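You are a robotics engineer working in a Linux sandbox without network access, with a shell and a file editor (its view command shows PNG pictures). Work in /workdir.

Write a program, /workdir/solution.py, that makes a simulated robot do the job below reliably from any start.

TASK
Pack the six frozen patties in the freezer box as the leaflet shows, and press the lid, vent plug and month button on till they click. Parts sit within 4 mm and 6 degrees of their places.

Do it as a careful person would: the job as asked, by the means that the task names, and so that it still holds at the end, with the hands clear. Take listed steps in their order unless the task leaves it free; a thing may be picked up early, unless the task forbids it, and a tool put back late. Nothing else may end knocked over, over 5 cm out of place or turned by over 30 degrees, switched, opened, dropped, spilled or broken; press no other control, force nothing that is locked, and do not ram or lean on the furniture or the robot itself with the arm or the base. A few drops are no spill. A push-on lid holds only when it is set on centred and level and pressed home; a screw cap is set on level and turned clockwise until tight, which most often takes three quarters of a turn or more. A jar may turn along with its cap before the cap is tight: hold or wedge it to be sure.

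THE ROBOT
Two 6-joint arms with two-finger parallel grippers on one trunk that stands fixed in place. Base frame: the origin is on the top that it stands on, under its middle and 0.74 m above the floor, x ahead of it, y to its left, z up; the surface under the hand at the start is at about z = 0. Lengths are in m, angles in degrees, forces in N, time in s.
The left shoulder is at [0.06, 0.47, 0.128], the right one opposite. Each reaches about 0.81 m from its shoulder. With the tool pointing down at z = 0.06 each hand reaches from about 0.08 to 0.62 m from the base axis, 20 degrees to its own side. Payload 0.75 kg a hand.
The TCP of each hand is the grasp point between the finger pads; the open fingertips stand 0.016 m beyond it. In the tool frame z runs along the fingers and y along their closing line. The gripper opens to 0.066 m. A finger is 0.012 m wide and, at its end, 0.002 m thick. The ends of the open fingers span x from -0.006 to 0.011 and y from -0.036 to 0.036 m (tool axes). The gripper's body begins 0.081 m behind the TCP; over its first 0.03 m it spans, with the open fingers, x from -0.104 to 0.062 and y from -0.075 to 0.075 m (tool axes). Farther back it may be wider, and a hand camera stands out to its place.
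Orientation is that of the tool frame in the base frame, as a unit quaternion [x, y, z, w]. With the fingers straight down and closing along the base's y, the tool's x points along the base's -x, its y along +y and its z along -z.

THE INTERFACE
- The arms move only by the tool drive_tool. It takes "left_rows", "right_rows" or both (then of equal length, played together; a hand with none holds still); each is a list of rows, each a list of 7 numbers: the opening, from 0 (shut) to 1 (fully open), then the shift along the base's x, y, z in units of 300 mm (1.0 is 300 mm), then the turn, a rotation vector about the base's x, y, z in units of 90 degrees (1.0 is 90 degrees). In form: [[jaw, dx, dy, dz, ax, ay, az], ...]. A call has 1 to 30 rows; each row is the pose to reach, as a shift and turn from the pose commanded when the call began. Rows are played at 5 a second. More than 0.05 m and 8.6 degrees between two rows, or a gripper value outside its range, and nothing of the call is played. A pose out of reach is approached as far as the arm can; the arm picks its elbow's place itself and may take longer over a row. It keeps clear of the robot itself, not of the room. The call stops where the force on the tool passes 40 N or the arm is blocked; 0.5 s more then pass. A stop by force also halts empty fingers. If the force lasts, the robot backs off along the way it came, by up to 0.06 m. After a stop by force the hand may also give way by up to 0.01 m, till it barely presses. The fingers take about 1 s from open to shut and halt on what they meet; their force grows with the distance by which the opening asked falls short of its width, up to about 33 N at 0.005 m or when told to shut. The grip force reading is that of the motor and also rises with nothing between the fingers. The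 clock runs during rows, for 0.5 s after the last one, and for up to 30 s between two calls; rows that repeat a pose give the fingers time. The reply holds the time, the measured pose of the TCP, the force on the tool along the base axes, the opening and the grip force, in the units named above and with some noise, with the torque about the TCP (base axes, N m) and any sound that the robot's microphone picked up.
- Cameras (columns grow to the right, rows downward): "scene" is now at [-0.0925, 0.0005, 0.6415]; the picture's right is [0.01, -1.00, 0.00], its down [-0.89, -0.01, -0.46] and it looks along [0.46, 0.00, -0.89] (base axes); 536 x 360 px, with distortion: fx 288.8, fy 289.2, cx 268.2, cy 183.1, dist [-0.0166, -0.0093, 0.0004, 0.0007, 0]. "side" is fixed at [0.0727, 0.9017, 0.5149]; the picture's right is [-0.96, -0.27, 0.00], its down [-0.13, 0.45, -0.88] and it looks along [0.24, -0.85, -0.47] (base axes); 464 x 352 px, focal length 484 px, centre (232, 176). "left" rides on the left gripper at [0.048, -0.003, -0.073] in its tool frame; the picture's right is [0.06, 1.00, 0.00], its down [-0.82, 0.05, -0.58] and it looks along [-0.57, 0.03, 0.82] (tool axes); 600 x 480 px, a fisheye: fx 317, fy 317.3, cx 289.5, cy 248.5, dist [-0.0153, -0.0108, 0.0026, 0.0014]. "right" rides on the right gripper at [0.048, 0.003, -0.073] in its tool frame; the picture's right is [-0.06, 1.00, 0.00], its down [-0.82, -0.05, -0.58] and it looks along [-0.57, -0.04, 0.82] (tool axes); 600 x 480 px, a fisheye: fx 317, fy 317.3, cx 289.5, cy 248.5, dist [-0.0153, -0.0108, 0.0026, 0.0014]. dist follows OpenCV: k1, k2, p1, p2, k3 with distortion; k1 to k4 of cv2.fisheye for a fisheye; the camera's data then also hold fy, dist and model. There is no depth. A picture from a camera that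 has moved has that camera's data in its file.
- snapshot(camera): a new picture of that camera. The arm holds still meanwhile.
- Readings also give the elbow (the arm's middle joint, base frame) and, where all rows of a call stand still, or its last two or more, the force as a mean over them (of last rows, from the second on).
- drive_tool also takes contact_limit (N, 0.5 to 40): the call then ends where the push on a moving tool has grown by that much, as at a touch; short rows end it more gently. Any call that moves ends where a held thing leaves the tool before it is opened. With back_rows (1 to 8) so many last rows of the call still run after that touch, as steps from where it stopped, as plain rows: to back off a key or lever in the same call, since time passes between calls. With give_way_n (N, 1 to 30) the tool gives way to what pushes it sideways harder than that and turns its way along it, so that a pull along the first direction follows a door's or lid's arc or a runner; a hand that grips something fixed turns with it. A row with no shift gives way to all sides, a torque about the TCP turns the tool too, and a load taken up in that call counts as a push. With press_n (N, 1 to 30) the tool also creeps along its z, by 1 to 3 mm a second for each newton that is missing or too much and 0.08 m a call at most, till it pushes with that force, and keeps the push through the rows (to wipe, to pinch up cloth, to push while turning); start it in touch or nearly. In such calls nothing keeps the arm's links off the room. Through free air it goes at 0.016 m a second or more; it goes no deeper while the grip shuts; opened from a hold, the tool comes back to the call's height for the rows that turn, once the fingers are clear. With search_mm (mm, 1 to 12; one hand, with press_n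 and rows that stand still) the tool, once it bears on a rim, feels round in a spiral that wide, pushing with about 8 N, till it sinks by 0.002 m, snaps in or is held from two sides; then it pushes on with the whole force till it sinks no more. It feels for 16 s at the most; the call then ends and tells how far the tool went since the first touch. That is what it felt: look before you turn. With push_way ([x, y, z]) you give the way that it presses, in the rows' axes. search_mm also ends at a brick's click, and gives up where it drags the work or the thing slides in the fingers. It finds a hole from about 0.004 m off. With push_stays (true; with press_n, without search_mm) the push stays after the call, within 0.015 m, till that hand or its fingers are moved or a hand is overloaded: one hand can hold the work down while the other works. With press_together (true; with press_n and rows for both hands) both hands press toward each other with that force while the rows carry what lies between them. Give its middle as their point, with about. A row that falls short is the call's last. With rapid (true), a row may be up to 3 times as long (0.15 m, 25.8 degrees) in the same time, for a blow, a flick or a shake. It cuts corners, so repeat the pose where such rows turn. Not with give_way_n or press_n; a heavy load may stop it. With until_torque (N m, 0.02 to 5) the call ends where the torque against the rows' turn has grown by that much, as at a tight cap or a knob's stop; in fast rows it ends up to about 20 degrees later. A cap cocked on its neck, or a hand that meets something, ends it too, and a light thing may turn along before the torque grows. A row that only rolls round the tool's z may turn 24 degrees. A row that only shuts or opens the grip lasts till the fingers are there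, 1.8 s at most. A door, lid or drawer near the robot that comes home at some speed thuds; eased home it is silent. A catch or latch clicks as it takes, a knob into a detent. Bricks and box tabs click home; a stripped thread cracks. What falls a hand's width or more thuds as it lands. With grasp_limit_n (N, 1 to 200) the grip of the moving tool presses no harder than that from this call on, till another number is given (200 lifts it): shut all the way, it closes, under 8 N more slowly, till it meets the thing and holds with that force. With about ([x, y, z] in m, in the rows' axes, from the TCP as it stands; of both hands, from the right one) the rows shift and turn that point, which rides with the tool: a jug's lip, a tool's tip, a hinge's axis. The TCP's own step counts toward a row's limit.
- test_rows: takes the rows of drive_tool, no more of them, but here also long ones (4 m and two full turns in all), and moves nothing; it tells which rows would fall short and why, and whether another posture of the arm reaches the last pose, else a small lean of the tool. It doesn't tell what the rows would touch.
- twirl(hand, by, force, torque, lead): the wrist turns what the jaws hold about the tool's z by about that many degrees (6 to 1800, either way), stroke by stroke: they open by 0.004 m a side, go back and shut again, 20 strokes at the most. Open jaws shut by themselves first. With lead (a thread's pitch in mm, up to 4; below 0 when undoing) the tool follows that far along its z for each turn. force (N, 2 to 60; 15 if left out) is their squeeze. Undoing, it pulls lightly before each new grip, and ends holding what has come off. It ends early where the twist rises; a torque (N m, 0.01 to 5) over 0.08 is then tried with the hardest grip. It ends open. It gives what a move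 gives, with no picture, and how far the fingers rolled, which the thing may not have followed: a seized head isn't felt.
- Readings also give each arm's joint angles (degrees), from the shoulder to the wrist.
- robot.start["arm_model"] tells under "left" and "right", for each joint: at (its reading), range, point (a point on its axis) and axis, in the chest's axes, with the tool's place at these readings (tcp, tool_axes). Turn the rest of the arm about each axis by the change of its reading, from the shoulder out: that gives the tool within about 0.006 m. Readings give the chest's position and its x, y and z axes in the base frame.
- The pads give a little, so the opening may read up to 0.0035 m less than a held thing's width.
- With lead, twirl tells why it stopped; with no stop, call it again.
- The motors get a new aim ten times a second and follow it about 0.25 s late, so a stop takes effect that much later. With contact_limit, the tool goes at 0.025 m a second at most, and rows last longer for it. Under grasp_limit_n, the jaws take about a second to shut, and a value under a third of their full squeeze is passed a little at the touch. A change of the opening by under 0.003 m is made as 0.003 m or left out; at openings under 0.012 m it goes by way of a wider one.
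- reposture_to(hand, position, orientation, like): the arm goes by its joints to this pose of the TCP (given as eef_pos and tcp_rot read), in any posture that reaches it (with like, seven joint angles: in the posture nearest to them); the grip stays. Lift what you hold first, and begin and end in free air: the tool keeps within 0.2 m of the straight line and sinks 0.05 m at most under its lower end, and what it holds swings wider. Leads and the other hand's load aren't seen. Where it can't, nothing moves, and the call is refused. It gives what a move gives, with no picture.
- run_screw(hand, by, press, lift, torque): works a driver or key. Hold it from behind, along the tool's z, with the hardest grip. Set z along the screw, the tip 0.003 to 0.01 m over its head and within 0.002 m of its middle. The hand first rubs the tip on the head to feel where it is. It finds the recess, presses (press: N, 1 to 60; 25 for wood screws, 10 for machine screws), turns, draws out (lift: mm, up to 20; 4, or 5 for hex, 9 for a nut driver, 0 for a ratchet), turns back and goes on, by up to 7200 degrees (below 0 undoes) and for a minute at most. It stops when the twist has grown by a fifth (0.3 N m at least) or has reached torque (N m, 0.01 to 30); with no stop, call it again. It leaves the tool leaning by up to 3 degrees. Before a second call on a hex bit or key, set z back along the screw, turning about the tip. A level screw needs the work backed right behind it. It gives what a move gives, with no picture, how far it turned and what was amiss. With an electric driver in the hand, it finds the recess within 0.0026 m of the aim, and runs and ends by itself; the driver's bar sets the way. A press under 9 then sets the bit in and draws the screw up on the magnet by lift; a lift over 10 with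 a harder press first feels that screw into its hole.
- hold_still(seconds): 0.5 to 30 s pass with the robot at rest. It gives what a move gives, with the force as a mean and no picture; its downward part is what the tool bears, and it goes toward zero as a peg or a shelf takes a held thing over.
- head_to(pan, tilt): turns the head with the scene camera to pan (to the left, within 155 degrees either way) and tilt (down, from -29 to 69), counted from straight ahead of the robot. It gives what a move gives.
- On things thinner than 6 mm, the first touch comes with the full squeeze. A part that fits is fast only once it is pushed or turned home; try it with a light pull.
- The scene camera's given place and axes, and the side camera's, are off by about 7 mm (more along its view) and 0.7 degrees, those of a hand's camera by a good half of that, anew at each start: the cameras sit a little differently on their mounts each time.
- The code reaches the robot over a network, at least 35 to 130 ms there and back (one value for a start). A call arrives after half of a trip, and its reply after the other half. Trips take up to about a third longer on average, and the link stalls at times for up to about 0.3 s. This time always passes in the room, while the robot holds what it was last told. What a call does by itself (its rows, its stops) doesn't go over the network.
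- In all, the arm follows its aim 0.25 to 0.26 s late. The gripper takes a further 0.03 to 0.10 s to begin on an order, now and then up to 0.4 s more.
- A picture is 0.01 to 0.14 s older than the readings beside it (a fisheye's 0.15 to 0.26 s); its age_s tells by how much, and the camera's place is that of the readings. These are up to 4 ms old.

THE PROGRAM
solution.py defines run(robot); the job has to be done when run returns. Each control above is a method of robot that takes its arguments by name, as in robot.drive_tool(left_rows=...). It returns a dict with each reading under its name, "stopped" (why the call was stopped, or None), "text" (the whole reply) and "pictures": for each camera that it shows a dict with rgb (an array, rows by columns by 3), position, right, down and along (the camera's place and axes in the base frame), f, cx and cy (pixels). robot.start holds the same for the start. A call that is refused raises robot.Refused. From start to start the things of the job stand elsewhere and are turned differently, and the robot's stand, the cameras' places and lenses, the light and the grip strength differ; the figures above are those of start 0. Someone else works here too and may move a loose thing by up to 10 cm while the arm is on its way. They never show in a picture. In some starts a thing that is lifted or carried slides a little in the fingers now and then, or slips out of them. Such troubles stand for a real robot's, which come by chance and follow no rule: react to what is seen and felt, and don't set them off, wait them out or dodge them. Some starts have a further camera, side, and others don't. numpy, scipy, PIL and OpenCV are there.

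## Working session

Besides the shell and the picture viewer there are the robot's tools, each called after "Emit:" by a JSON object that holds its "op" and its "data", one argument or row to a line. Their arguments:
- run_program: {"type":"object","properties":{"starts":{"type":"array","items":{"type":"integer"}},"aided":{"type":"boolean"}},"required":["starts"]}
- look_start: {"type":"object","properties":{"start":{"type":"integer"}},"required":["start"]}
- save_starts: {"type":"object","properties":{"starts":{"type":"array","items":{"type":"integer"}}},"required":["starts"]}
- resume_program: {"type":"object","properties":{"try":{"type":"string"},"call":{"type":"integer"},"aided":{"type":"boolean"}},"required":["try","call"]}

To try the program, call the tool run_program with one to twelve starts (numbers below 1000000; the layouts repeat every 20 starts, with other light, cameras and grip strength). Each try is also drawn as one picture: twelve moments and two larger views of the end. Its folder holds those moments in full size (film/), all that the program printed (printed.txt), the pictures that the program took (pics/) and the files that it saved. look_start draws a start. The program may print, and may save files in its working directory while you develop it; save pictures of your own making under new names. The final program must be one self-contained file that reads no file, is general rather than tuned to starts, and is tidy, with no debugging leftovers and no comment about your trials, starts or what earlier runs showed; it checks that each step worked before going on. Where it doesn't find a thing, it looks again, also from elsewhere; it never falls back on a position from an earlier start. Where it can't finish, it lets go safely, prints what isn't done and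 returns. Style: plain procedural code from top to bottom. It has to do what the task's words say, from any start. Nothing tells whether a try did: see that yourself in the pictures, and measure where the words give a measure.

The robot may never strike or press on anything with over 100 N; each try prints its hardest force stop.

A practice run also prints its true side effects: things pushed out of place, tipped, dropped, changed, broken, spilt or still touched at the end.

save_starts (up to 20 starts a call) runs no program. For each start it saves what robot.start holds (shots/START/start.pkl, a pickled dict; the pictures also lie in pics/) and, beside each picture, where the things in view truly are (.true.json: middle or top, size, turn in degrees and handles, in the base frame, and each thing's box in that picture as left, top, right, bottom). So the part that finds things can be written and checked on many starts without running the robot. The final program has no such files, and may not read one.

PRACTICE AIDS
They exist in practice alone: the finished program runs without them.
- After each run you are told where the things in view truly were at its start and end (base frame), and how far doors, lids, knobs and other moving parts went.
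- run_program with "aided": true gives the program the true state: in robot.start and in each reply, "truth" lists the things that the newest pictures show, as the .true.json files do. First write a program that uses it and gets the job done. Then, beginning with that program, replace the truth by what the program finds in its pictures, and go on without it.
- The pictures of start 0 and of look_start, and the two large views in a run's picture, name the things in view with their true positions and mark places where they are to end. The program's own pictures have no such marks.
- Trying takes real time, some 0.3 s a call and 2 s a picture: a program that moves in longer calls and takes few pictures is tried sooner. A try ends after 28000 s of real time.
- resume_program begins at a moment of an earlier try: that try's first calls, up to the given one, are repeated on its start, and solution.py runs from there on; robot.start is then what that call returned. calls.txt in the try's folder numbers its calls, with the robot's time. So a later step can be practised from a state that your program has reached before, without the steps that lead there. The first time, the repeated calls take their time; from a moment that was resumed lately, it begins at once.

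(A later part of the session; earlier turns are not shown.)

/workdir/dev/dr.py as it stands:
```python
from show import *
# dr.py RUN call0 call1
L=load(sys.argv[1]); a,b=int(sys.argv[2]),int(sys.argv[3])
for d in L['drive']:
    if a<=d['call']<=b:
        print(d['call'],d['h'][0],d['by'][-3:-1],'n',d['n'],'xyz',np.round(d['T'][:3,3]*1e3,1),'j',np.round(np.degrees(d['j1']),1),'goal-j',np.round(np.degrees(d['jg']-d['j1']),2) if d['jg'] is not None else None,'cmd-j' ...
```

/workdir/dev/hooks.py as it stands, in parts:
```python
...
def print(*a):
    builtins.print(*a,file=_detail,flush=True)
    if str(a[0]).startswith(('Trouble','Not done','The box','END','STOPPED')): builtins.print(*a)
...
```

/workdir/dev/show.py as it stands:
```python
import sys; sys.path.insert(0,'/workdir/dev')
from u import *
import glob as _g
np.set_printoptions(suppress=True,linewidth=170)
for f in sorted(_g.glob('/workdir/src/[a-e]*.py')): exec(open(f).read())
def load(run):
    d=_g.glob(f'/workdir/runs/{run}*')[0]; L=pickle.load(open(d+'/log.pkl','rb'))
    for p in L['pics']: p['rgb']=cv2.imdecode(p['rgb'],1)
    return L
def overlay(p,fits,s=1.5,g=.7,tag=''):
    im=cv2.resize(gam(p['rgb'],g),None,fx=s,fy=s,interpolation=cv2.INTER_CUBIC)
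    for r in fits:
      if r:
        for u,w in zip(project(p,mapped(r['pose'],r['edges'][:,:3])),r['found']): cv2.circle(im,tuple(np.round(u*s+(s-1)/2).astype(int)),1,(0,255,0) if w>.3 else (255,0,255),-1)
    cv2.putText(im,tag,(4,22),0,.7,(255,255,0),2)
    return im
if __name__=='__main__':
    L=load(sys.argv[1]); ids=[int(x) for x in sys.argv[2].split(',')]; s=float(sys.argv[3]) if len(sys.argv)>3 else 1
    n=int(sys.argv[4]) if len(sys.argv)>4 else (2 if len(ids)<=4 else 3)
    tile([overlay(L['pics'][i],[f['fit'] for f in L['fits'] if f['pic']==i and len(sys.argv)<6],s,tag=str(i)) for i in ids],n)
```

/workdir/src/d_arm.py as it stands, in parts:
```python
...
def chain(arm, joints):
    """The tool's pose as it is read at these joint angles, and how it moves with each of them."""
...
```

```bash
cd /workdir && cat dev/crop.py && python3 dev/show.py 018_start115 96,97,98,99 1.3 2 x && python3 dev/dr.py 018_start115 690 722
```

```text
from show import *
# crop.py RUN ids halfsize scale cols [x]: crops round the first fit of each picture
L=load(sys.argv[1]); ids=[int(x) for x in sys.argv[2].split(',')]; h=int(sys.argv[3]); s=float(sys.argv[4]); ims=[]
for i in ids:
    p=L['pics'][i]; fs=[f['fit'] for f in L['fits'] if f['pic']==i and f['fit']]
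    c=project(p,fs[0]['pose'][:3,3]) if fs else np.array([300,240]); 
    if len(sys.argv)>6 and 'c' in sys.argv[6]: c=np.array([300,240])
    im=overlay(p,[] if len(sys.argv)>6 and 'x' in sys.argv[6] else fs,s,.8); x,y=np.clip(c,h,[600-h,480-h]).astype(int)
    im=im[int((y-h)*s):int((y+h)*s),int((x-h)*s):int((x+h)*s)].copy(); cv2.putText(im,str(i),(4,22),0,.7,(255,255,0),2); ims.append(im)
tile(ims,int(sys.argv[5]))
690 l ['move', 'drive'] n 4 xyz [156.1  13.8 112. ] j [ 78.7  24.2  78.8  -2.   79.1 -10.7] goal-j [-0.01  0.15 -0.53  0.16  0.47  0.01] cmd-j [ 0.14 -0.37 -0.16  0.05  0.33  0.17] F [  3. -14.   1.]
692 l ['move', 'drive'] n 4 xyz [156.   13.3 109.1] j [ 78.7  24.4  79.   -2.   78.8 -10.6] goal-j [-0.06  0.13 -0.07  0.21 -0.05 -0.08] cmd-j [ 0.03  0.95  0.29  0.32 -0.19  0.08] F [ 0. -0.  3.]
693 l ['move', 'drive'] n 4 xyz [156.8  12.9 105.5] j [ 78.6  24.7  79.3  -2.   78.2 -10.6] goal-j [ 0.04  0.09  0.11  0.19 -0.13 -0.05] cmd-j [-0.12  0.91  0.48  0.3  -0.27 -0.2 ] F [ 1. -3.  4.]
694 l ['move', 'drive'] n 4 xyz [156.2  12.8 103.2] j [ 78.7  24.8  79.6  -2.   77.8 -10.6] goal-j [-0.02  0.08  0.02  0.17 -0.04 -0.08] cmd-j [ 0.14  0.9   0.39  0.28 -0.18 -0.23] F [ 1. -2.  8.]
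695 l ['move', 'drive'] n 4 xyz [155.9  11.5 101.5] j [ 78.8  24.9  79.8  -2.   77.2 -10.6] goal-j [-0.1   0.14  0.19  0.22  0.07 -0.06] cmd-j [-0.09  0.96  0.56  0.33 -0.07 -0.21] F [ 1. -4. 10.]
696 l ['move', 'drive'] n 4 xyz [156.1  11.6 101.4] j [ 78.6  24.9  79.8  -1.6  77.2 -11. ] goal-j [ 0.08  0.14  0.18 -0.18  0.07  0.36] cmd-j [-0.08  0.96  0.55 -0.08  0.21  0.21] F [-0.  0.  8.]
697 l ['move', 'drive'] n 4 xyz [155.8  11.   99.6] j [ 78.8  24.9  80.2  -2.   76.5 -10.2] goal-j [-0.14  0.29  0.09  0.23  0.31 -0.45] cmd-j [ 0.02  1.11  0.46  0.12  0.17 -0.3 ] F [-0.  1. 10.]
698 l ['move', 'drive'] n 4 xyz [155.8  11.2  99.4] j [ 78.7  24.9  80.2  -1.8  76.5 -10.5] goal-j [-0.04  0.26  0.1  -0.02  0.24 -0.14] cmd-j [-0.2   1.08  0.47  0.09  0.38 -0.29] F [-0. -5. 11.]
699 l ['f', 'release'] n 0 xyz [155.   13.9  94.1] j [ 78.7  25.3  80.6  -1.8  76.7 -10.6] goal-j None cmd-j [-0.23  0.63  0.05  0.13  0.2  -0.08] F [-0. -2.  7.]
700 l ['move', 'drive'] n 5 xyz [157.1  17.2  97.9] j [ 78.4  25.2  79.9  -1.7  78.4 -11. ] goal-j [ 0.37 -0.39 -0.23 -0.09 -0.43  0.41] cmd-j [ 0.14 -1.21 -0.6   0.04 -0.29  0.35] F [ 1. -0. -6.]
701 l ['move', 'drive'] n 5 xyz [151.9  12.2 123. ] j [ 79.2  24.2  76.6  -1.8  81.8 -10.7] goal-j [-0.43 -0.3   0.27  0.02 -0.03  0.12] cmd-j [-0.27 -1.12 -0.1  -0.09  0.11  0.27] F [ 0. -1. -5.]
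702 l ['move', 'drive'] n 4 xyz [152.3  10.6 139.5] j [ 79.2  24.   73.8  -1.9  84.8 -10.7] goal-j [-0.02 -0.35  0.47  0.06 -0.11 -0.03] cmd-j [ 0.14 -1.18  0.1  -0.04  0.03  0.12] F [ 1. -2. -6.]
703 l ['move', 'drive'] n 4 xyz [156.2  13.7 140.3] j [ 78.6  23.3  74.7  -1.8  84.4 -11.3] goal-j [ 0.23 -0.08  0.19 -0.02 -0.26  0.22] cmd-j [ 0.07 -0.9   0.56  0.09 -0.4   0.07] F [  3. -16.   1.]
705 l ['secure', 'touch'] n 0 xyz [157.4  15.1 140.7] j [ 78.5  22.8  75.5  -1.9  83.7 -11.4] goal-j None cmd-j [-0.02 -0.24 -0.42  0.2   0.46 -0.05] F [  3. -12.   0.]
706 l ['move', 'drive'] n 6 xyz [154.3  15.5 119.1] j [ 78.8  23.4  78.6  -1.9  80.1 -10.9] goal-j [-0.11  0.57 -0.8   0.07  0.32 -0.29] cmd-j [ 0.05  1.39 -0.43  0.18  0.18 -0.14] F [0. 0. 4.]
707 l ['move', 'drive'] n 4 xyz [156.1  13.4 117.4] j [ 78.6  24.1  77.9  -1.9  80.3 -11.1] goal-j [ 0.04 -0.05 -0.15  0.1   0.17 -0.11] cmd-j [-0.11  0.77 -0.52  0.21  0.31 -0.26] F [-2. 12. -3.]
708 l ['move', 'drive'] n 4 xyz [155.6  13.  119.1] j [ 78.7  24.   77.6  -1.8  80.6 -11.6] goal-j [-0.01 -0.03  0.16  0.02 -0.13  0.37] cmd-j [ 0.15  0.41 -0.21  0.13  0.01  0.23] F [1. 1. 0.]
709 l ['move', 'drive'] n 4 xyz [155.3  13.4 115.1] j [ 78.7  24.3  78.   -1.8  80.3 -11.1] goal-j [-0.02 -0.21  0.1   0.02 -0.19 -0.07] cmd-j [ 0.09  0.61  0.47  0.13 -0.33  0.08] F [ 0. -2.  3.]
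710 l ['move', 'drive'] n 4 xyz [155.5  12.3 114. ] j [ 78.7  24.2  78.3  -1.8  79.5 -11.1] goal-j [-0.02  0.    0.23 -0.01 -0.06 -0.07] cmd-j [-0.09  0.33  0.6   0.1  -0.2  -0.22] F [ 1. -9.  8.]
711 l ['move', 'drive'] n 4 xyz [155.7  13.4 112.7] j [ 78.7  24.   78.8  -1.8  79.1 -11.1] goal-j [ 0.02  0.3  -0.06  0.    0.03 -0.06] cmd-j [-0.14  1.12  0.31 -0.02 -0.11 -0.21] F [ 0. -6. 12.]
712 l ['f', 'press'] n 2 xyz [155.9  13.4 112.6] j [ 78.6  24.   78.9  -1.8  79.  -11.2] goal-j None cmd-j [-0.11  1.01  0.44 -0.02 -0.09 -0.14] F [-0.  0. 11.]
713 l ['f', 'press'] n 2 xyz [157.3  15.4 110.6] j [ 78.4  24.   79.3  -1.8  78.9 -11.2] goal-j None cmd-j [ 0.13  1.24  0.08 -0.02  0.07 -0.08] F [ 1. -3. 14.]
714 l ['f', 'press'] n 2 xyz [157.4  15.4 110.5] j [ 78.4  24.   79.4  -1.8  78.8 -11.2] goal-j None cmd-j [ 0.26  1.51  0.03 -0.01  0.03 -0.03] F [-0.  2. 13.]
715 l ['f', 'press'] n 2 xyz [157.2  15.3 109.8] j [ 78.5  24.1  79.4  -1.9  78.8 -11.1] goal-j None cmd-j [ 0.31  1.67  0.03  0.13 -0.04 -0.09] F [-1.  7. 13.]
716 l ['move', 'drive'] n 4 xyz [157.   13.2 109.8] j [ 78.5  24.1  79.3  -1.9  78.4 -11.3] goal-j [ 0.12  0.04 -0.06  0.1   0.19  0.15] cmd-j [ 0.28  0.97 -0.43  0.21  0.05 -0.  ] F [-0.  6.  5.]
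717 l ['move', 'drive'] n 5 xyz [154.6  13.4 115.1] j [ 78.7  23.9  78.6  -1.7  79.6 -11.3] goal-j [-0.18 -0.15 -0.29 -0.25  0.18  0.03] cmd-j [ 0.1  -0.97 -0.66 -0.04  0.32 -0.12] F [ 0. -2. -6.]
718 l ['move', 'drive'] n 5 xyz [159.5  13.1 140.6] j [ 78.4  23.1  75.   -2.2  83.7 -11. ] goal-j [ 0.18 -0.08  0.24  0.29 -0.1  -0.31] cmd-j [ 0.02 -0.9  -0.13  0.18  0.04 -0.22] F [-1.  0. -6.]
719 l ['move', 'drive'] n 4 xyz [153.8  13.  141. ] j [ 78.8  23.   75.   -1.6  84.  -10.4] goal-j [-0.13  0.23 -0.17 -0.18  0.17 -0.28] cmd-j [ 0.03  0.87 -0.54 -0.07  0.31 -0.13] F [-0.  1.  1.]
721 l ['move', 'drive'] n 20 xyz [269.9 300.6 183.2] j [ 39.6 -16.  115.7  -2.2  81.6  -4.7] goal-j [-0.07  0.78  0.82  0.5  -0.85 -0.3 ] cmd-j [-0.23 -0.04  1.19  0.39 -0.71 -0.15] F [ 6. -5.  2.]
722 l ['move', 'drive'] n 13 xyz [288.  468.  209.8] j [  0.6 -24.  117.3  -1.5  88.9   0.5] goal-j [-0.3   0.31 -0.27 -0.26 -0.1  -0.05] cmd-j [-0.46 -0.11 -0.64 -0.15  0.05  0.1 ] F [-0.  0. -4.]
```

View /workdir/v.png

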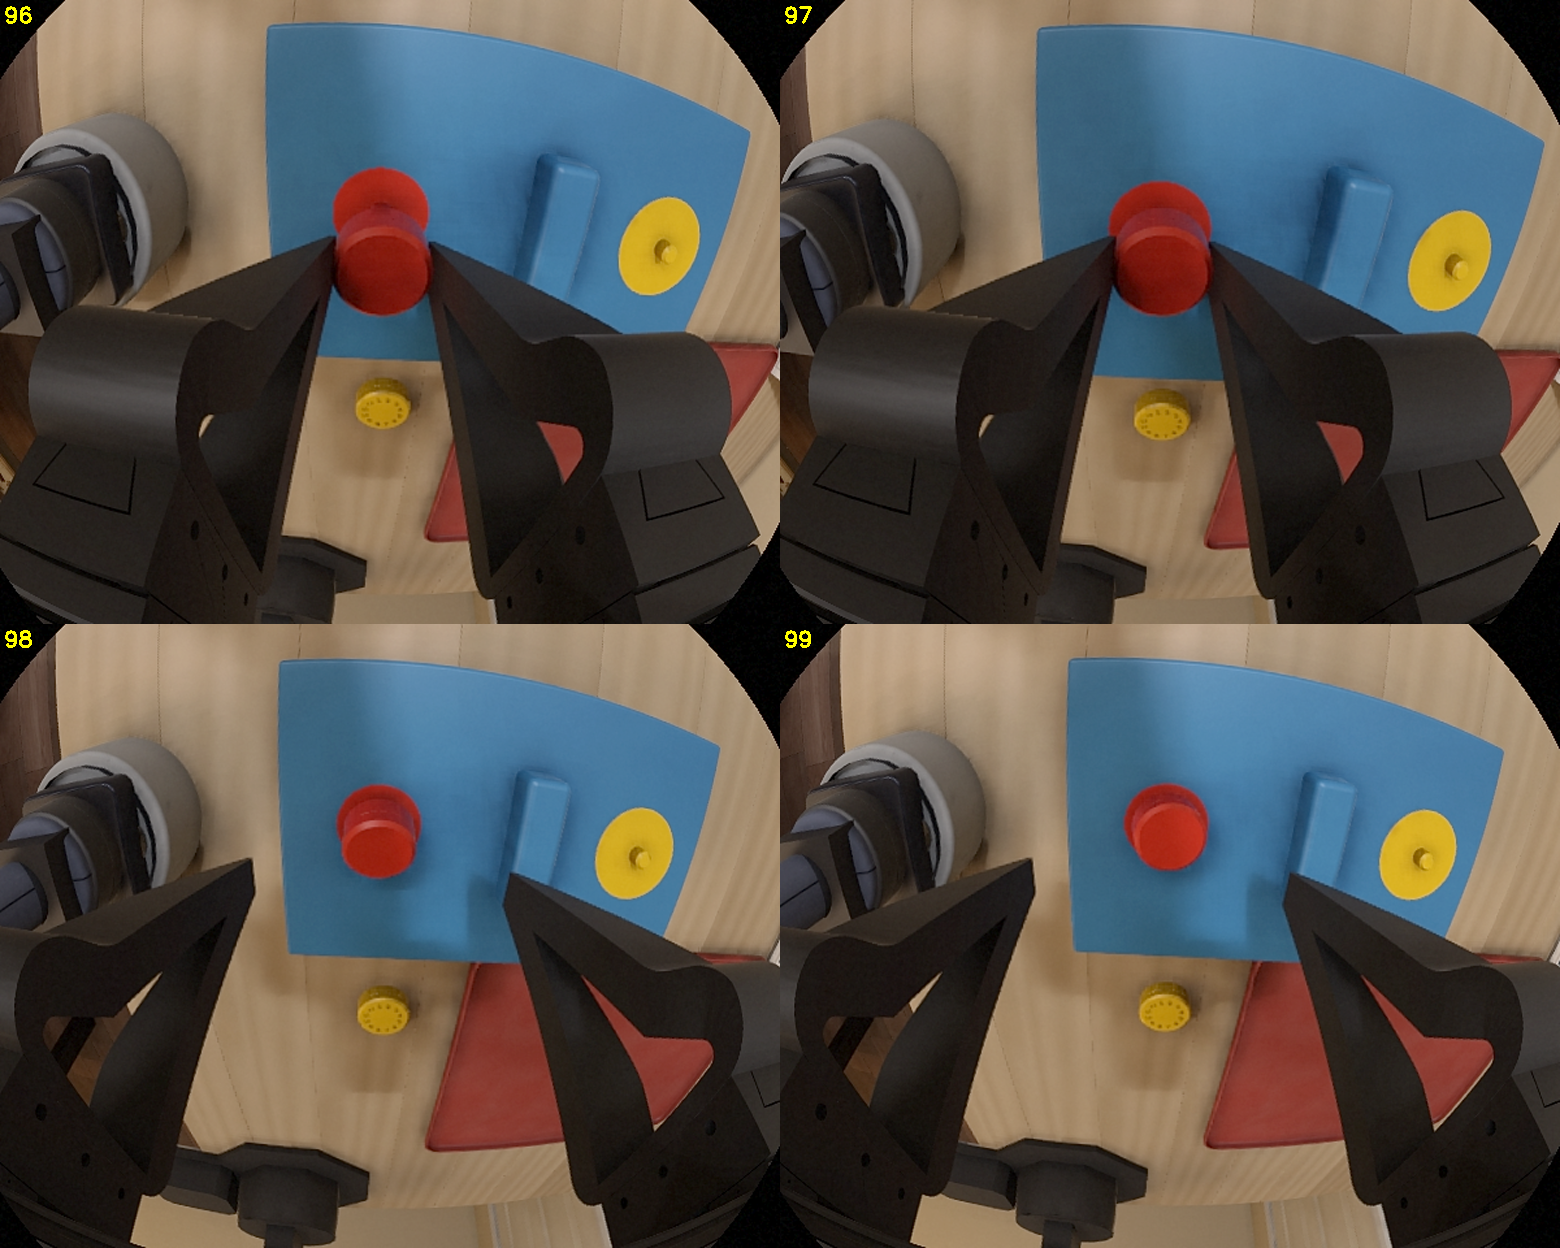

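```bash
cd /workdir && grep -n -B12 -A3 "does not go down" runs/018_start109/detail.txt | head -80; grep -n "=====" runs/018_start109/detail.txt
```

```text
157-  [66] held rack 0.67 n125 at [-9.1  0.4 24.5] change [ 0.1  0.  -0.  -0.   0.  -0.1]
158-  [66] box 1.00 n101 at [209.8  44.6  72.9] -2.3 moved [-0.  0.  0.  0.] true [0.196, 0.043] z0.0 y179.0 t0
159-  [67] held rack 0.71 n125 at [-9.2  0.4 24.5] change [-0.1 -0.   0.   0.  -0.   0.1]
160-  [67] box 0.99 n97 at [209.7  44.6  72.9] -2.3 moved [-0. -0.  0. -0.] true [0.196, 0.043] z0.0 y179.0 t0
161-  [68] held rack 0.76 n125 at [-9.2  0.4 24.5] change [-0. -0.  0. -0.  0. -0.]
162-   > lower z 0.0915 miss [ 0.3  0.3 -9.8 -0.   0.2 -0.1] F [-0.9 -1.9  0.8] 0.0098
163-  [69] held rack 0.70 n125 at [-9.1  0.5 24.5] change [ 0.1  0.  -0.   0.   0.   0. ]
164-  [69] box 0.99 n101 at [209.7  44.6  72.9] -2.3 moved [-0. -0.  0. -0.] true [0.196, 0.043] z0.0 y179.0 t0
165-  [70] held rack 0.73 n125 at [-9.2  0.4 24.5] change [-0.1 -0.   0.   0.  -0.   0.1]
166-  [70] box 0.99 n97 at [209.7  44.6  72.9] -2.3 moved [-0. -0.  0. -0.] true [0.196, 0.043] z0.0 y179.0 t0
167-  [71] held rack 0.74 n125 at [-9.2  0.4 24.5] change [-0. -0.  0. -0. -0. -0.]
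168-   > lower z 0.0915 miss [-0.9  0.9 -6.4  0.   0.3  0.1] F [-2.6 -8.2 -1.1] 0.0064
169:Trouble: the rack does not go down to its seat
170-   > lower z 0.0284 miss [-0.6 -0.4 -1.4 -0.  -0.1  0. ] F [-0.9 -0.8  5.6] 0.0014
171-   > release opening 0.0192 
172-===== survey [972.0, 529] 
3:===== survey [18.5, 6] 
13:===== survey [71.9, 28] 
25:===== deliver [150.2, 64] ('rack', [0.285, 0.5])
42:===== deliver [236.6, 112] ('patty', [0.225, 0.367])
64:===== deliver [352.8, 179] ('patty', [0.325, 0.367])
87:===== deliver [484.2, 253] ('rack', [0.423, 0.502])
104:===== deliver [586.4, 311] ('patty', [0.428, 0.367])
127:===== deliver [741.0, 395] ('patty', [0.225, -0.075])
145:===== deliver [828.2, 444] ('rack', [0.283, -0.215])
172:===== survey [972.0, 529] 
177:===== deliver [1007.5, 540] ('rack', [0.283, -0.208])
194:===== deliver [1076.8, 580] ('patty', [0.325, -0.07])
221:===== deliver [1238.5, 676] ('patty', [0.425, -0.068])
244:===== deliver [1374.6, 755] ('lid', [0.42, -0.203])
263:===== deliver [1480.5, 815] ('plug', [0.193, 0.465])
287:===== deliver [1607.1, 884] ('button', [0.078, -0.063])
```

```bash
cd /workdir && grep -h "> lower" runs/01[78]*/detail.txt | awk '{print $NF}' | sort -g | awk '{printf "%s ", $1}' | tr ' ' '\n' | tail -60 | tr '\n' ' '; echo; grep -H "> lower" runs/01[78]*/detail.txt | awk '$NF>0.003'
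```

```text
0.0026 0.0026 0.0026 0.0027 0.0027 0.0027 0.0027 0.0027 0.0028 0.0028 0.0028 0.0028 0.0029 0.0029 0.0029 0.0029 0.0029 0.0029 0.003 0.003 0.003 0.0031 0.0031 0.0031 0.0031 0.0032 0.0032 0.0032 0.0033 0.0034 0.0034 0.0034 0.0035 0.0035 0.0035 0.0035 0.0036 0.0038 0.0039 0.0039 0.004 0.0042 0.0042 0.0042 0.0043 0.0046 0.0046 0.0046 0.0047 0.0048 0.0051 0.0054 0.0054 0.0059 0.0061 0.0062 0.0064 0.0064 0.0098 0.0105 
runs/017_start103/detail.txt:   > lower z 0.0373 miss [-0.2  0.3 -4.6  0.2  0.1  0.2] F [-0.3  4.1  9.6] 0.0046
runs/017_start103/detail.txt:   > lower z 0.0381 miss [-0.8  0.4 -3.9  0.2  0.2  0. ] F [ 0.7 -0.9 10.9] 0.0039
runs/017_start103/detail.txt:   > lower z 0.0601 miss [ 0.4 -0.2 -3.6 -0.   0.1 -0.1] F [-1.8 -3.4  2.7] 0.0036
runs/017_start103/detail.txt:   > lower z 0.0763 miss [-0.1  0.4 -3.9 -0.1 -0.1  0.1] F [-2.4 -6.6  1.3] 0.0039
runs/017_start105/detail.txt:   > lower z 0.0374 miss [-0.4  2.1 -4.6  0.5  0.1 -0.1] F [-1.   2.9  8.5] 0.0046
runs/017_start105/detail.txt:   > lower z 0.0372 miss [-0.3  1.  -4.2  0.5  0.1  0. ] F [ 2.  -3.9 14. ] 0.0042
runs/017_start105/detail.txt:   > lower z 0.0383 miss [-1.   1.4 -3.5  0.4  0.1 -0.1] F [-0.7  3.7  7.1] 0.0035
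runs/017_start105/detail.txt:   > lower z 0.0888 miss [ 0.4  0.1 -4.6 -0.   0.   0.1] F [-0.9 -0.8  2. ] 0.0046
runs/017_start105/detail.txt:   > lower z 0.0889 miss [-0.4 -0.2 -5.4 -0.2  0.2  0.4] F [ 0.3 -2.4  1.5] 0.0054
runs/017_start105/detail.txt:   > lower z 0.0611 miss [  0.3  -0.2 -10.5  -0.1  -0.    0. ] F [ 0.3 -0.8  2.8] 0.0105
runs/017_start105/detail.txt:   > lower z 0.0602 miss [-0.2  0.5 -3.4 -0.   0.1 -0. ] F [-0.2 -3.2  8.1] 0.0034
runs/017_start105/detail.txt:   > lower z 0.0903 miss [-0.  -0.6 -6.2 -0.3  0.  -0. ] F [0.5 4.5 3.5] 0.0062
runs/017_start105/detail.txt:   > lower z 0.0741 miss [ 0.7  0.7 -3.2 -0.2 -0.1 -0.1] F [0.6 2.  4.5] 0.0032
runs/017_start105/detail.txt:   > lower z 0.1009 miss [-0.3  1.  -3.4  0.6  0.1 -0. ] F [ 3.  -7.5 11.8] 0.0034
runs/017_start114/detail.txt:   > lower z 0.0366 miss [ 0.3  0.2 -5.1  0.3  0.2 -0.1] F [-0.1  1.3  6. ] 0.0051
runs/017_start114/detail.txt:   > lower z 0.0901 miss [ 0.6  0.1 -6.1  0.2 -0.   0.1] F [-0.4  0.7  1.4] 0.0061
runs/017_start114/detail.txt:   > lower z 0.0381 miss [-0.   1.2 -4.2  0.4  0.1  0. ] F [ 0.4 -3.5 10.3] 0.0042
runs/017_start114/detail.txt:   > lower z 0.0599 miss [ 0.3 -0.  -3.5 -0.1  0.1  0.1] F [ 2.6  5.1 11.4] 0.0035
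runs/017_start119/detail.txt:   > lower z 0.0370 miss [ 0.3  0.3 -4.3  0.  -0.1 -0. ] F [-0.4  2.9  8.1] 0.0043
runs/017_start119/detail.txt:   > lower z 0.0976 miss [ 0.1  0.2 -3.1  0.2 -0.3 -0.2] F [-0.6  5.3 12. ] 0.0031
runs/017_start119/detail.txt:   > lower z 0.1106 miss [-0.6  0.2 -4.  -0.3 -0.1 -0. ] F [-3.4 -6.9  0.4] 0.004
runs/018_start109/detail.txt:   > lower z 0.0915 miss [-0.4  0.6 -4.2  0.1  0.2  0. ] F [-0.8 -3.2  1.6] 0.0042
runs/018_start109/detail.txt:   > lower z 0.0915 miss [ 0.3  0.3 -9.8 -0.   0.2 -0.1] F [-0.9 -1.9  0.8] 0.0098
runs/018_start109/detail.txt:   > lower z 0.0915 miss [-0.9  0.9 -6.4  0.   0.3  0.1] F [-2.6 -8.2 -1.1] 0.0064
runs/018_start109/detail.txt:   > lower z 0.0869 miss [-0.4 -0.5 -5.9 -0.4  0.1  0.1] F [2.4 8.  4.1] 0.0059
runs/018_start109/detail.txt:   > lower z 0.0869 miss [ 0.5 -0.2 -3.5 -0.1  0.   0.1] F [1.1 0.8 2.7] 0.0035
runs/018_start109/detail.txt:   > lower z 0.0210 miss [ 0.1 -1.7 -3.2 -0.6  0.   0.4] F [ -1.1 -10.1  14.1] 0.0032
runs/018_start111/detail.txt:   > lower z 0.0915 miss [ 0.3 -0.  -6.4 -0.1  0.1  0.1] F [-3.9 -8.6 -0.4] 0.0064
runs/018_start111/detail.txt:   > lower z 0.0921 miss [ 0.6  0.7 -4.8  0.1 -0.1 -0. ] F [-2.7 -5.9  1.5] 0.0048
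runs/018_start111/detail.txt:   > lower z 0.0975 miss [-0.3  0.7 -3.5  0.4  0.4  0. ] F [-0.6  6.2  7. ] 0.0035
runs/018_start111/detail.txt:   > lower z 0.1011 miss [-0.2  0.  -5.4 -0.2  0.1 -0. ] F [0.6 2.2 3.4] 0.0054
runs/018_start112/detail.txt:   > lower z 0.0998 miss [ 0.1 -0.1 -3.8  0.4  0.1 -0. ] F [ 0.8 -3.3  8.1] 0.0038
runs/018_start112/detail.txt:   > lower z 0.0979 miss [-0.1  1.3 -3.1  0.6  0.2 -0. ] F [ 1.2 -4.8 10.9] 0.0031
runs/018_start113/detail.txt:   > lower z 0.1015 miss [-0.1  0.3 -3.1  0.3 -0.   0.2] F [-0.4 -2.4 11.1] 0.0031
runs/018_start113/detail.txt:   > lower z 0.0993 miss [-0.3  0.4 -3.4  0.5  0.2 -0.1] F [ 1.2 -4.   8.5] 0.0034
runs/018_start115/detail.txt:   > lower z 0.0869 miss [-1.5  0.7 -4.7 -0.2  0.1  0.1] F [-0.5 -2.1  1.5] 0.0047
runs/018_start116/detail.txt:   > lower z 0.0870 miss [ 1.  -0.4 -3.3 -0.2  0.2  0. ] F [-1.2 -5.   0. ] 0.0033
runs/018_start116/detail.txt:   > lower z 0.0998 miss [ 0.5 -0.1 -3.1  0.2  0.1  0. ] F [ 0.  -2.1 10. ] 0.0031
runs/018_start116/detail.txt:   > lower z 0.0972 miss [ 0.1  1.  -3.2  0.6  0.  -0.1] F [-0.6 -0.2  9.2] 0.0032
```

```bash
cd /workdir && python3 dev/dr.py 018_start109 462 515
```

```text
462 r ['move', 'drive'] n 22 xyz [210.4  56.7 134.2] j [ 74.6  46.6  35.8  -1.  102.4 -13.3] goal-j [ 0.37 -2.21  2.5  -1.02 -1.9   0.18] cmd-j [ 0.53 -1.39  2.13 -0.91 -1.76  0.03] F [ -5. -22.  -6.]
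463 r ['move', 'drive'] n 4 xyz [210.4  56.1 140. ] j [ 74.9  44.4  38.8  -1.8 100.1 -13.3] goal-j [ 0.1  -0.   -0.45 -0.22  0.41  0.2 ] cmd-j [ 0.26 -0.82 -0.08 -0.33  0.27  0.35] F [ 7. 25.  4.]
465 r ['move', 'drive'] n 5 xyz [213.   50.3 116.4] j [ 74.7  41.6  48.4  -2.3  92.9 -14.1] goal-j [ 0.15  0.31 -0.38  0.32  0.21  0.33] cmd-j [-0.01 -0.51 -0.01  0.21  0.07  0.18] F [ 6. 24.  2.]
467 r ['move', 'drive'] n 5 xyz [207.9  35.4 106.3] j [ 74.6  37.3  58.   -2.   87.6 -14.1] goal-j [-0.22  0.3  -0.38  0.03  0.26 -0.18] cmd-j [-0.38 -0.52 -0.01  0.14  0.12 -0.33] F [ 6. 20.  1.]
468 r ['move', 'drive'] n 4 xyz [207.4  35.5 106.7] j [ 74.6  37.5  57.6  -1.7  88.  -14.2] goal-j [-0.16  0.14 -0.02 -0.28 -0.16 -0.08] cmd-j [-0.32  0.96 -0.39 -0.17 -0.02 -0.23] F [ -5. -16.  -3.]
469 r ['move', 'drive'] n 4 xyz [211.   36.2 105.3] j [ 74.4  37.8  57.3  -2.2  87.9 -14.3] goal-j [ 0.02 -0.23  0.36  0.19 -0.04 -0.03] cmd-j [-0.14  0.59 -0.01  0.08 -0.18 -0.18] F [ -4. -17.  -4.]
470 r ['move', 'drive'] n 4 xyz [209.   36.4 105.2] j [ 74.5  37.8  57.4  -1.9  87.9 -14.2] goal-j [-0.11 -0.16  0.22 -0.04 -0.02 -0.07] cmd-j [-0.1  -0.98  0.59  0.07 -0.16 -0.22] F [ 3. 12. -2.]
471 r ['move', 'drive'] n 4 xyz [208.4  35.  103.5] j [ 74.5  37.7  57.8  -1.9  87.9 -14.2] goal-j [-0.11 -0.11 -0.19 -0.08 -0.01 -0.1 ] cmd-j [-0.27 -0.93  0.18 -0.19 -0.15 -0.25] F [ 7. 21.  1.]
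472 r ['move', 'drive'] n 4 xyz [208.8  35.5 105.4] j [ 74.5  37.7  57.5  -1.9  88.  -14.2] goal-j [-0.08 -0.07  0.09 -0.09 -0.16 -0.09] cmd-j [-0.24 -0.89 -0.28 -0.2  -0.3  -0.24] F [ 0.  1. -5.]
473 r ['move', 'drive'] n 4 xyz [209.   35.1 103.8] j [ 74.5  37.5  58.2  -1.9  87.4 -14.2] goal-j [-0.07  0.14 -0.58 -0.04  0.48 -0.09] cmd-j [-0.23 -0.68 -0.21 -0.15  0.34 -0.24] F [ 6. 19.  1.]
475 r ['move', 'drive'] n 4 xyz [208.7  32.4  98.9] j [ 74.5  37.4  59.2  -2.1  87.  -14.2] goal-j [-0.06  0.28 -0.81  0.1  -0.01 -0.1 ] cmd-j [-0.23  1.1  -0.44 -0.01 -0.15 -0.25] F [0. 1. 3.]
476 r ['move', 'drive'] n 4 xyz [209.8  36.1 101.6] j [ 74.5  37.7  58.1  -2.   87.1 -14.2] goal-j [-0.05 -0.04  0.27  0.06 -0.12 -0.06] cmd-j [-0.21  0.79 -0.1   0.17 -0.26 -0.21] F [ -5. -16.  -2.]
477 r ['move', 'drive'] n 4 xyz [209.   35.3  99.8] j [ 74.5  37.7  58.5  -1.9  86.9 -14.2] goal-j [-0.05 -0.01 -0.12 -0.09  0.04 -0.12] cmd-j [-0.21  0.55  0.25  0.02 -0.1  -0.27] F [1. 5. 3.]
478 r ['move', 'drive'] n 4 xyz [208.8  34.8 100.5] j [ 74.5  37.8  58.3  -1.9  87.3 -14.2] goal-j [-0.07 -0.05  0.1  -0.07 -0.35 -0.09] cmd-j [-0.23  0.39 -0.27 -0.18 -0.21 -0.24] F [ -4. -12.  -3.]
479 r ['move', 'drive'] n 4 xyz [208.9  35.9 102.6] j [ 74.5  37.8  57.9  -1.9  87.4 -14.2] goal-j [-0.07 -0.04  0.47 -0.11 -0.46 -0.09] cmd-j [-0.24 -0.09  0.84 -0.22 -0.6  -0.24] F [ 0. -0.  0.]
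480 r ['move', 'drive'] n 4 xyz [209.9  34.9  97. ] j [ 74.4  37.7  59.   -2.   86.4 -14.2] goal-j [ 0.01 -0.01 -0.64  0.04  0.62 -0.08] cmd-j [-0.16 -0.44 -0.27 -0.07  0.48 -0.23] F [ 4. 15.  0.]
481 r ['move', 'drive'] n 4 xyz [209.   35.5 102.1] j [ 74.4  37.7  58.1  -1.8  87.4 -14.2] goal-j [-0.02 -0.02  0.35 -0.18 -0.42 -0.1 ] cmd-j [-0.12 -0.56 -0.02 -0.07 -0.28 -0.25] F [-1. -5. -6.]
482 r ['move', 'drive'] n 4 xyz [209.7  35.8  98.1] j [ 74.4  37.6  59.   -2.   86.2 -14.2] goal-j [-0.02  0.13 -0.31 -0.01  0.44 -0.09] cmd-j [-0.18 -0.21  0.06 -0.12  0.3  -0.24] F [ 4. 15.  1.]
483 r ['move', 'drive'] n 4 xyz [210.3  35.2  97.1] j [ 74.4  37.7  59.   -2.2  86.3 -14.2] goal-j [-0.02  0.12  0.22  0.2  -0.28 -0.06] cmd-j [-0.18  0.95  0.58  0.09 -0.42 -0.21] F [0. 1. 3.]
484 r ['move', 'drive'] n 4 xyz [210.3  34.8  95.7] j [ 74.4  37.8  59.2  -2.2  86.2 -14.2] goal-j [-0.01  0.08  0.13  0.2  -0.3  -0.06] cmd-j [-0.17  0.9   0.5   0.31 -0.44 -0.21] F [-1. -3.  2.]
485 r ['move', 'drive'] n 5 xyz [209.2  35.7 104.8] j [ 74.5  37.9  57.2  -1.9  88.2 -14.2] goal-j [-0.04 -0.31  0.77 -0.27 -0.65 -0.05] cmd-j [-0.21 -1.03  0.4   0.04 -0.51 -0.26] F [ 0. -1. -7.]
486 r ['move', 'drive'] n 5 xyz [210.8  34.9 112.1] j [ 74.4  37.8  56.   -2.3  89.7 -14.2] goal-j [-0.01 -0.46 -0.22  0.16  0.35  0.01] cmd-j [-0.18 -1.28 -0.59  0.05  0.49 -0.2 ] F [ 1.  1. -6.]
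487 r ['move', 'drive'] n 5 xyz [210.5  34.  118.7] j [ 74.5  37.6  55.1  -2.4  91.  -14.2] goal-j [-0.03  0.09 -0.43  0.05  0.15 -0.  ] cmd-j [-0.2  -0.83 -0.8  -0.06  0.29 -0.2 ] F [-0.  2. -7.]
488 r ['move', 'drive'] n 5 xyz [211.   35.7 142.6] j [ 74.5  37.8  50.3  -2.3  95.2 -14.3] goal-j [-0.01  0.02 -0.01  0.02  0.25  0.03] cmd-j [-0.19  0.3  -0.38  0.13  0.39 -0.15] F [ -3. -11.  -5.]
489 r ['move', 'drive'] n 4 xyz [208.5  56.1 143.6] j [ 75.3  44.5  37.9  -2.2 101.  -13.7] goal-j [-0.31 -0.58  1.28  0.22 -1.02  0.03] cmd-j [-0.15  0.24  0.91  0.33 -0.88  0.18] F [ -6. -20.  -6.]
491 r ['move', 'drive'] n 5 xyz [211.7  51.1 114. ] j [ 74.6  41.9  48.3  -1.7  92.8 -13.7] goal-j [ 0.23 -0.03 -0.24 -0.28  0.25 -0.1 ] cmd-j [ 0.07 -0.85  0.13 -0.17  0.11 -0.23] F [ 6. 23.  2.]
493 r ['move', 'drive'] n 5 xyz [209.2  35.4 106.8] j [ 74.4  37.5  57.5  -1.8  88.  -14.2] goal-j [-0.01  0.03  0.19 -0.16 -0.24 -0.06] cmd-j [-0.16 -0.79  0.56 -0.27 -0.38 -0.21] F [ 6. 20.  1.]
495 r ['move', 'drive'] n 4 xyz [209.5  33.7  97.8] j [ 74.4  37.4  59.4  -2.   86.3 -14.2] goal-j [-0.    0.23 -0.93  0.06  0.58 -0.01] cmd-j [-0.16  0.39 -0.55 -0.05  0.44 -0.16] F [-2. -3. -3.]
496 r ['move', 'drive'] n 4 xyz [210.   35.2 101.7] j [ 74.4  37.4  58.7  -2.   86.8 -14.2] goal-j [ 0.01  0.2  -0.13  0.04  0.11  0.01] cmd-j [-0.15  1.02 -0.51  0.15  0.25 -0.14] F [ -3. -12.  -5.]
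497 r ['move', 'drive'] n 4 xyz [210.   36.2 101.6] j [ 74.4  37.4  58.7  -1.9  86.4 -14.2] goal-j [ 0.02  0.29  0.14 -0.09  0.08 -0.02] cmd-j [-0.07  1.11  0.5   0.02 -0.06 -0.12] F [-2. -3. -1.]
498 r ['move', 'drive'] n 4 xyz [209.5  35.  101.3] j [ 74.5  37.4  58.7  -2.2  86.8 -14.2] goal-j [-0.1   0.25  0.15  0.2  -0.3   0.02] cmd-j [ 0.    1.07  0.51  0.09 -0.16 -0.13] F [-1. -2.  1.]
499 r ['move', 'drive'] n 5 xyz [210.   37.6 120.2] j [ 74.5  37.5  55.   -2.1  90.1 -14.2] goal-j [ 0.01 -0.35  1.14 -0.09 -0.43  0.02] cmd-j [ 0.01 -1.17  0.77 -0.2  -0.29 -0.12] F [-0.  2. -7.]
500 r ['move', 'drive'] n 5 xyz [210.   37.5 126.9] j [ 74.5  37.4  53.9  -2.1  91.3 -14.3] goal-j [ 0.    0.05 -0.34  0.    0.3   0.02] cmd-j [ 0.01 -0.92 -0.71 -0.2   0.44 -0.08] F [ 1.  1. -6.]
501 r ['move', 'drive'] n 4 xyz [210.1  37.9 144.1] j [ 74.5  37.5  50.5  -2.1  94.5 -14.3] goal-j [-0.02  0.06  0.2   0.03 -0.1   0.03] cmd-j [-0.    0.13 -0.17 -0.13  0.04  0.15] F [-3. -9. -5.]
502 r ['move', 'drive'] n 4 xyz [209.4  55.5 142.8] j [ 75.   43.6  39.7  -1.8  99.6 -13.5] goal-j [-0.07  0.23 -0.36 -0.16  0.27 -0.15] cmd-j [ 0.09  1.05 -0.73 -0.05  0.41 -0.  ] F [ -5. -21.  -7.]
504 r ['move', 'drive'] n 5 xyz [211.1  51.4 114.5] j [ 74.8  42.   48.   -2.1  93.1 -14. ] goal-j [ 0.02 -0.25  0.26  0.12 -0.17  0.21] cmd-j [-0.14 -1.08  0.64  0.01 -0.32  0.06] F [ 6. 22.  2.]
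506 r ['move', 'drive'] n 5 xyz [210.   35.  105.7] j [ 74.4  37.5  57.8  -1.9  87.8 -14.3] goal-j [ 0.04  0.    0.02 -0.03 -0.11  0.05] cmd-j [-0.12 -0.82  0.4   0.08 -0.25 -0.1 ] F [ 6. 20.  0.]
508 r ['move', 'drive'] n 4 xyz [208.8  34.5  99. ] j [ 74.5  37.4  59.3  -2.1  86.3 -14. ] goal-j [-0.12  0.24 -0.7   0.1   0.48 -0.19] cmd-j [ 0.04  0.32 -0.33 -0.01  0.34 -0.04] F [ 2.  7. -1.]
509 r ['move', 'drive'] n 4 xyz [209.5  35.1 102.7] j [ 74.5  37.4  58.5  -2.1  87.  -14.1] goal-j [-0.06  0.18  0.1   0.09 -0.22 -0.16] cmd-j [-0.22  1.   -0.28  0.2  -0.07 -0.31] F [ -4. -13.  -3.]
510 r ['move', 'drive'] n 4 xyz [210.8  35.   99.6] j [ 74.2  37.4  59.1  -1.7  86.3 -14.3] goal-j [ 0.21  0.2  -0.24 -0.26  0.26  0.07] cmd-j [ 0.05  1.03  0.12 -0.15  0.12 -0.08] F [1. 5. 2.]
511 r ['move', 'drive'] n 4 xyz [208.5  35.3  99.6] j [ 74.5  37.4  59.2  -1.8  86.2 -14.2] goal-j [-0.06  0.37  0.12 -0.21 -0.28  0.02] cmd-j [ 0.1   1.19  0.49 -0.32 -0.42  0.17] F [-1. -4.  1.]
512 r ['move', 'drive'] n 4 xyz [210.7  34.4  97.9] j [ 74.4  37.4  59.4  -2.3  86.1 -14.1] goal-j [ 0.    0.29 -0.06  0.31 -0.15 -0.16] cmd-j [-0.16  1.11  0.31  0.2  -0.29 -0.01] F [-3. -8. -1.]
513 r ['move', 'drive'] n 5 xyz [210.9  35.5 106.8] j [ 74.4  37.5  57.6  -2.3  87.8 -14.1] goal-j [-0.02 -0.22  0.57  0.02 -0.28  0.01] cmd-j [-0.18 -0.76  0.2  -0.09 -0.14  0.14] F [ 0.  0. -5.]
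514 r ['move', 'drive'] n 5 xyz [210.8  34.7 115.7] j [ 74.4  37.1  56.5  -2.3  89.2 -14.1] goal-j [ 0.   -0.09 -0.19  0.    0.31  0.01] cmd-j [-0.16 -0.91 -0.56  0.09  0.45  0.16] F [-0.  1. -8.]
515 r ['move', 'drive'] n 5 xyz [210.8  35.  125. ] j [ 74.4  37.   55.1  -2.3  90.7 -14.1] goal-j [ 0.    0.09  0.1  -0.03 -0.03  0.02] cmd-j [-0.16 -0.73 -0.27  0.07  0.11  0.16] F [-0.  1. -7.]
```

```bash
cd /workdir && cat > dev/t7.py <<'E'
from show import *
import glob
rows=[]
for d in sorted(glob.glob('/workdir/runs/'+sys.argv[1]+'*')):
    L=pickle.load(open(d+'/log.pkl','rb')); D=L['drive']
    for i,e in enumerate(D):
        if 'lower' not in e['by']: continue
        arm=L['arms'][e['h']]; z0=chain(arm,e['j0'])[0][2,3]; z1=chain(arm,e['j1'])[0][2,3]; zg=chain(arm,e['jg'])[0][2,3]
        k=i; zs=[]
        while k+1<len(D) and 'lower' in D[k+1]['by']: k+=1; zs.append(chain(arm,D[k]['j1'])[0][2,3])
        stall=z1>(z0+zg)/2
        rows.append((stall,(z1-min(zs))*1e3 if zs else np.nan,e['F'][2],(z1-zg)*1e3,e['held'],e['h'],d[-3:],e['call'],e['F'][2]-max(D[i-1]['F'][2],0)))
for name,sel in (('free stall',lambda r:r[0] and r[1]>3.5),('free nostall',lambda r:not r[0] and r[1]>3.5),('last stall',lambda r:r[0] and not r[1]>1.5)):
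    R=[r for r in rows if sel(r)]; F=np.array([r[2] for r in R])
    print(name,len(R),np.round(np.percentile(F,[0,5,25,50,75,90,97,100]),1))
    if name!='free nostall': print('   ',' '.join('%s%s:%.0f/%.1f'%(r[5][0],(r[4] or '-')[:2],r[2],r[3]) for r in sorted(R,key=lambda r:r[2])))
E
python3 dev/t7.py '01[78]'
```

```text
free stall 68 [-3.3 -2.1  0.3  2.   3.1  3.7  4.2  7.1]
    rli:-3/3.5 rpa:-3/1.5 lra:-2/2.7 lpa:-2/2.5 lra:-2/1.9 lpa:-2/1.3 r-:-2/6.5 r-:-2/2.2 lpa:-1/2.3 lra:-1/2.6 lpa:-1/2.4 lpa:-1/3.6 rpa:-1/1.5 lra:-0/1.6 rpa:-0/2.3 r-:-0/1.6 rra:0/1.6 lpa:0/1.5 rra:0/1.3 rpa:1/4.7 rpa:1/2.1 rpa:1/2.4 rpa:1/3.0 rpa:1/1.6 lpa:1/1.9 rbu:1/3.1 rpa:1/3.0 rpa:2/1.3 rpa:2/2.9 rpa:2/1.9 rpa:2/2.7 r-:2/2.8 lpa:2/1.4 rpa:2/3.2 lpa:2/2.2 lra:2/2.2 r-:2/1.5 rpa:2/1.7 lra:2/1.2 rbu:2/2.9 lra:2/1.4 rra:3/2.1 rli:3/2.4 rpa:3/3.9 rpa:3/2.5 lpa:3/1.3 rpa:3/2.5 rpa:3/5.9 rpa:3/2.0 rra:3/2.3 rpa:3/2.1 rra:3/2.6 r-:3/1.6 lra:3/2.0 rra:3/3.0 rpa:4/5.2 lra:4/2.5 r-:4/1.8 rpa:4/6.2 lpa:4/2.0 lra:4/3.3 l-:4/1.7 rpa:4/4.7 rpa:4/5.0 lpa:4/2.7 l-:4/1.5 rbu:6/3.4 lpl:7/1.7
free nostall 887 [-2.4  0.6  2.6  3.2  3.8  4.3  4.8  7.9]
last stall 251 [-3.4  0.4  3.4  7.4 10.  12.2 13.6 14.3]
    rbu:-3/2.5 rpa:-2/3.7 rbu:-2/1.9 l-:-2/2.2 rra:-1/3.3 rra:-1/2.4 l-:-1/0.9 rpa:-0/2.5 rpa:-0/3.3 lpa:-0/3.2 r-:0/1.2 r-:0/2.2 lra:0/1.6 r-:0/1.4 rpa:0/1.9 r-:1/1.8 r-:1/1.8 rra:1/3.1 r-:1/2.3 lra:1/1.6 rbu:1/1.8 l-:1/2.0 rpa:1/2.5 rpa:1/1.9 r-:1/2.6 rpa:1/4.0 rra:1/1.6 lpa:1/2.5 rbu:1/1.8 rpa:2/1.8 rpa:2/2.0 r-:2/2.0 rra:2/1.5 lra:2/1.9 rpa:2/1.6 r-:2/3.3 rpa:2/2.1 lpa:2/2.2 r-:3/1.6 rra:3/1.5 r-:3/1.4 r-:3/1.4 r-:3/2.0 rpa:3/1.7 rpa:3/1.8 lpa:3/2.0 r-:3/3.0 rra:3/2.3 rpa:3/2.3 rpa:3/1.9 rpa:3/2.5 lbo:3/2.1 rli:3/1.2 rpa:3/2.3 rbu:3/2.4 l-:3/2.2 r-:3/1.5 rpa:3/3.7 r-:3/1.5 lra:3/1.8 lra:3/1.7 r-:3/1.5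 rbu:3/2.3 rpa:4/2.4 lra:4/1.3 rbo:4/2.1 r-:4/2.2 rpa:4/2.2 r-:4/2.3 rbu:4/2.4 lra:4/2.1 lpl:4/0.8 lpa:4/2.5 rbu:4/2.7 r-:4/2.2 rpa:4/1.8 rpa:4/2.3 rbu:4/2.8 lpa:4/2.0 rbu:4/3.5 rpa:4/3.2 r-:4/1.4 rpa:5/2.0 l-:5/1.8 r-:5/1.9 rbu:5/1.9 rpa:5/2.9 lra:5/1.8 lra:5/1.6 rbu:5/2.1 rpa:5/1.9 r-:5/2.6 rbu:5/2.4 rpa:6/2.3 rpa:6/1.8 l-:6/2.2 rpa:6/1.9 l-:6/2.5 lpa:6/2.3 r-:6/3.1 lpa:6/1.8 rpa:6/2.8 lra:6/1.5 rra:6/1.5 rbu:6/2.4 l-:6/2.4 l-:6/2.2 rpa:6/2.2 lpa:6/1.8 rra:6/1.4 rbu:7/2.4 r-:7/1.4 rpa:7/1.9 lpa:7/2.2 r-:7/3.4 rpa:7/1.5 lpl:7/2.9 lpl:7/3.6 lra:7/1.8 l-:7/3.4 lra:7/1.4 rbu:7/2.2 lra:7/1.7 rpa:7/2.3 l-:7/2.8 rpa:7/1.9 l-:7/1.8 rbo:8/1.3 rpa:8/2.2 l-:8/1.2 rpa:8/1.9 lra:8/1.7 l-:8/2.0 lpl:8/3.6 rra:8/1.6 l-:8/2.1 l-:8/2.5 lpl:8/2.8 rpa:8/2.4 r-:8/3.4 lra:8/1.6 l-:8/2.1 rbu:8/1.6 lpl:8/3.8 r-:8/2.9 rpa:8/2.3 l-:8/1.4 lra:8/2.0 rpa:8/1.9 lpa:8/1.6 rpa:8/1.9 lpl:8/3.8 rpa:8/1.9 rpa:8/1.9 l-:8/1.8 r-:8/2.7 l-:8/2.1 lpl:8/3.4 r-:9/1.2 rpa:9/1.5 l-:9/1.8 lpa:9/1.5 rli:9/1.0 r-:9/1.8 r-:9/3.5 lra:9/1.7 lra:9/1.9 lra:9/1.5 lpa:9/1.6 rra:9/1.6 lpa:9/1.5 rpa:9/2.2 l-:9/2.3 l-:9/2.7 lpl:9/4.4 rpa:9/2.3 lpl:9/3.2 rpa:9/1.5 l-:10/2.6 lra:10/1.7 l-:10/2.5 l-:10/2.3 rpa:10/2.0 l-:10/2.8 l-:10/2.7 rbu:10/2.3 lpa:10/1.9 l-:10/4.1 l-:10/2.5 lpl:10/3.1 rra:10/1.4 lpl:10/2.8 r-:10/2.4 l-:10/2.1 lpl:10/3.4 lra:10/1.4 rpa:10/1.9 rpa:11/2.1 lpa:11/1.8 l-:11/2.7 l-:11/3.9 lpl:11/3.8 rpa:11/2.5 lpl:11/3.1 l-:11/2.8 lpl:11/3.5 lpl:11/4.2 lra:11/1.6 lra:11/1.7 rra:11/1.5 l-:11/2.6 lpl:11/3.1 lpl:11/2.6 rra:11/1.5 r-:11/3.5 l-:12/2.5 lpl:12/3.4 lpa:12/1.1 lra:12/2.0 lra:12/1.6 lra:12/1.5 lpl:12/3.3 lpl:12/3.0 rbu:12/2.0 lpl:12/3.1 l-:12/3.4 lra:12/2.0 lpa:12/2.0 lra:12/1.7 lpl:12/4.5 l-:12/2.7 l-:12/2.1 lpa:12/1.4 lra:12/1.6 rpa:13/2.1 lpa:13/1.8 lra:13/1.7 r-:13/2.9 lra:13/2.1 lra:13/2.6 lra:13/2.1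 lra:13/2.6 lra:14/1.6 lbo:14/2.8 lpl:14/2.6 l-:14/3.0 l-:14/2.0 lpl:14/3.0 lpa:14/1.8 r-:14/3.0 lbo:14/3.0
```

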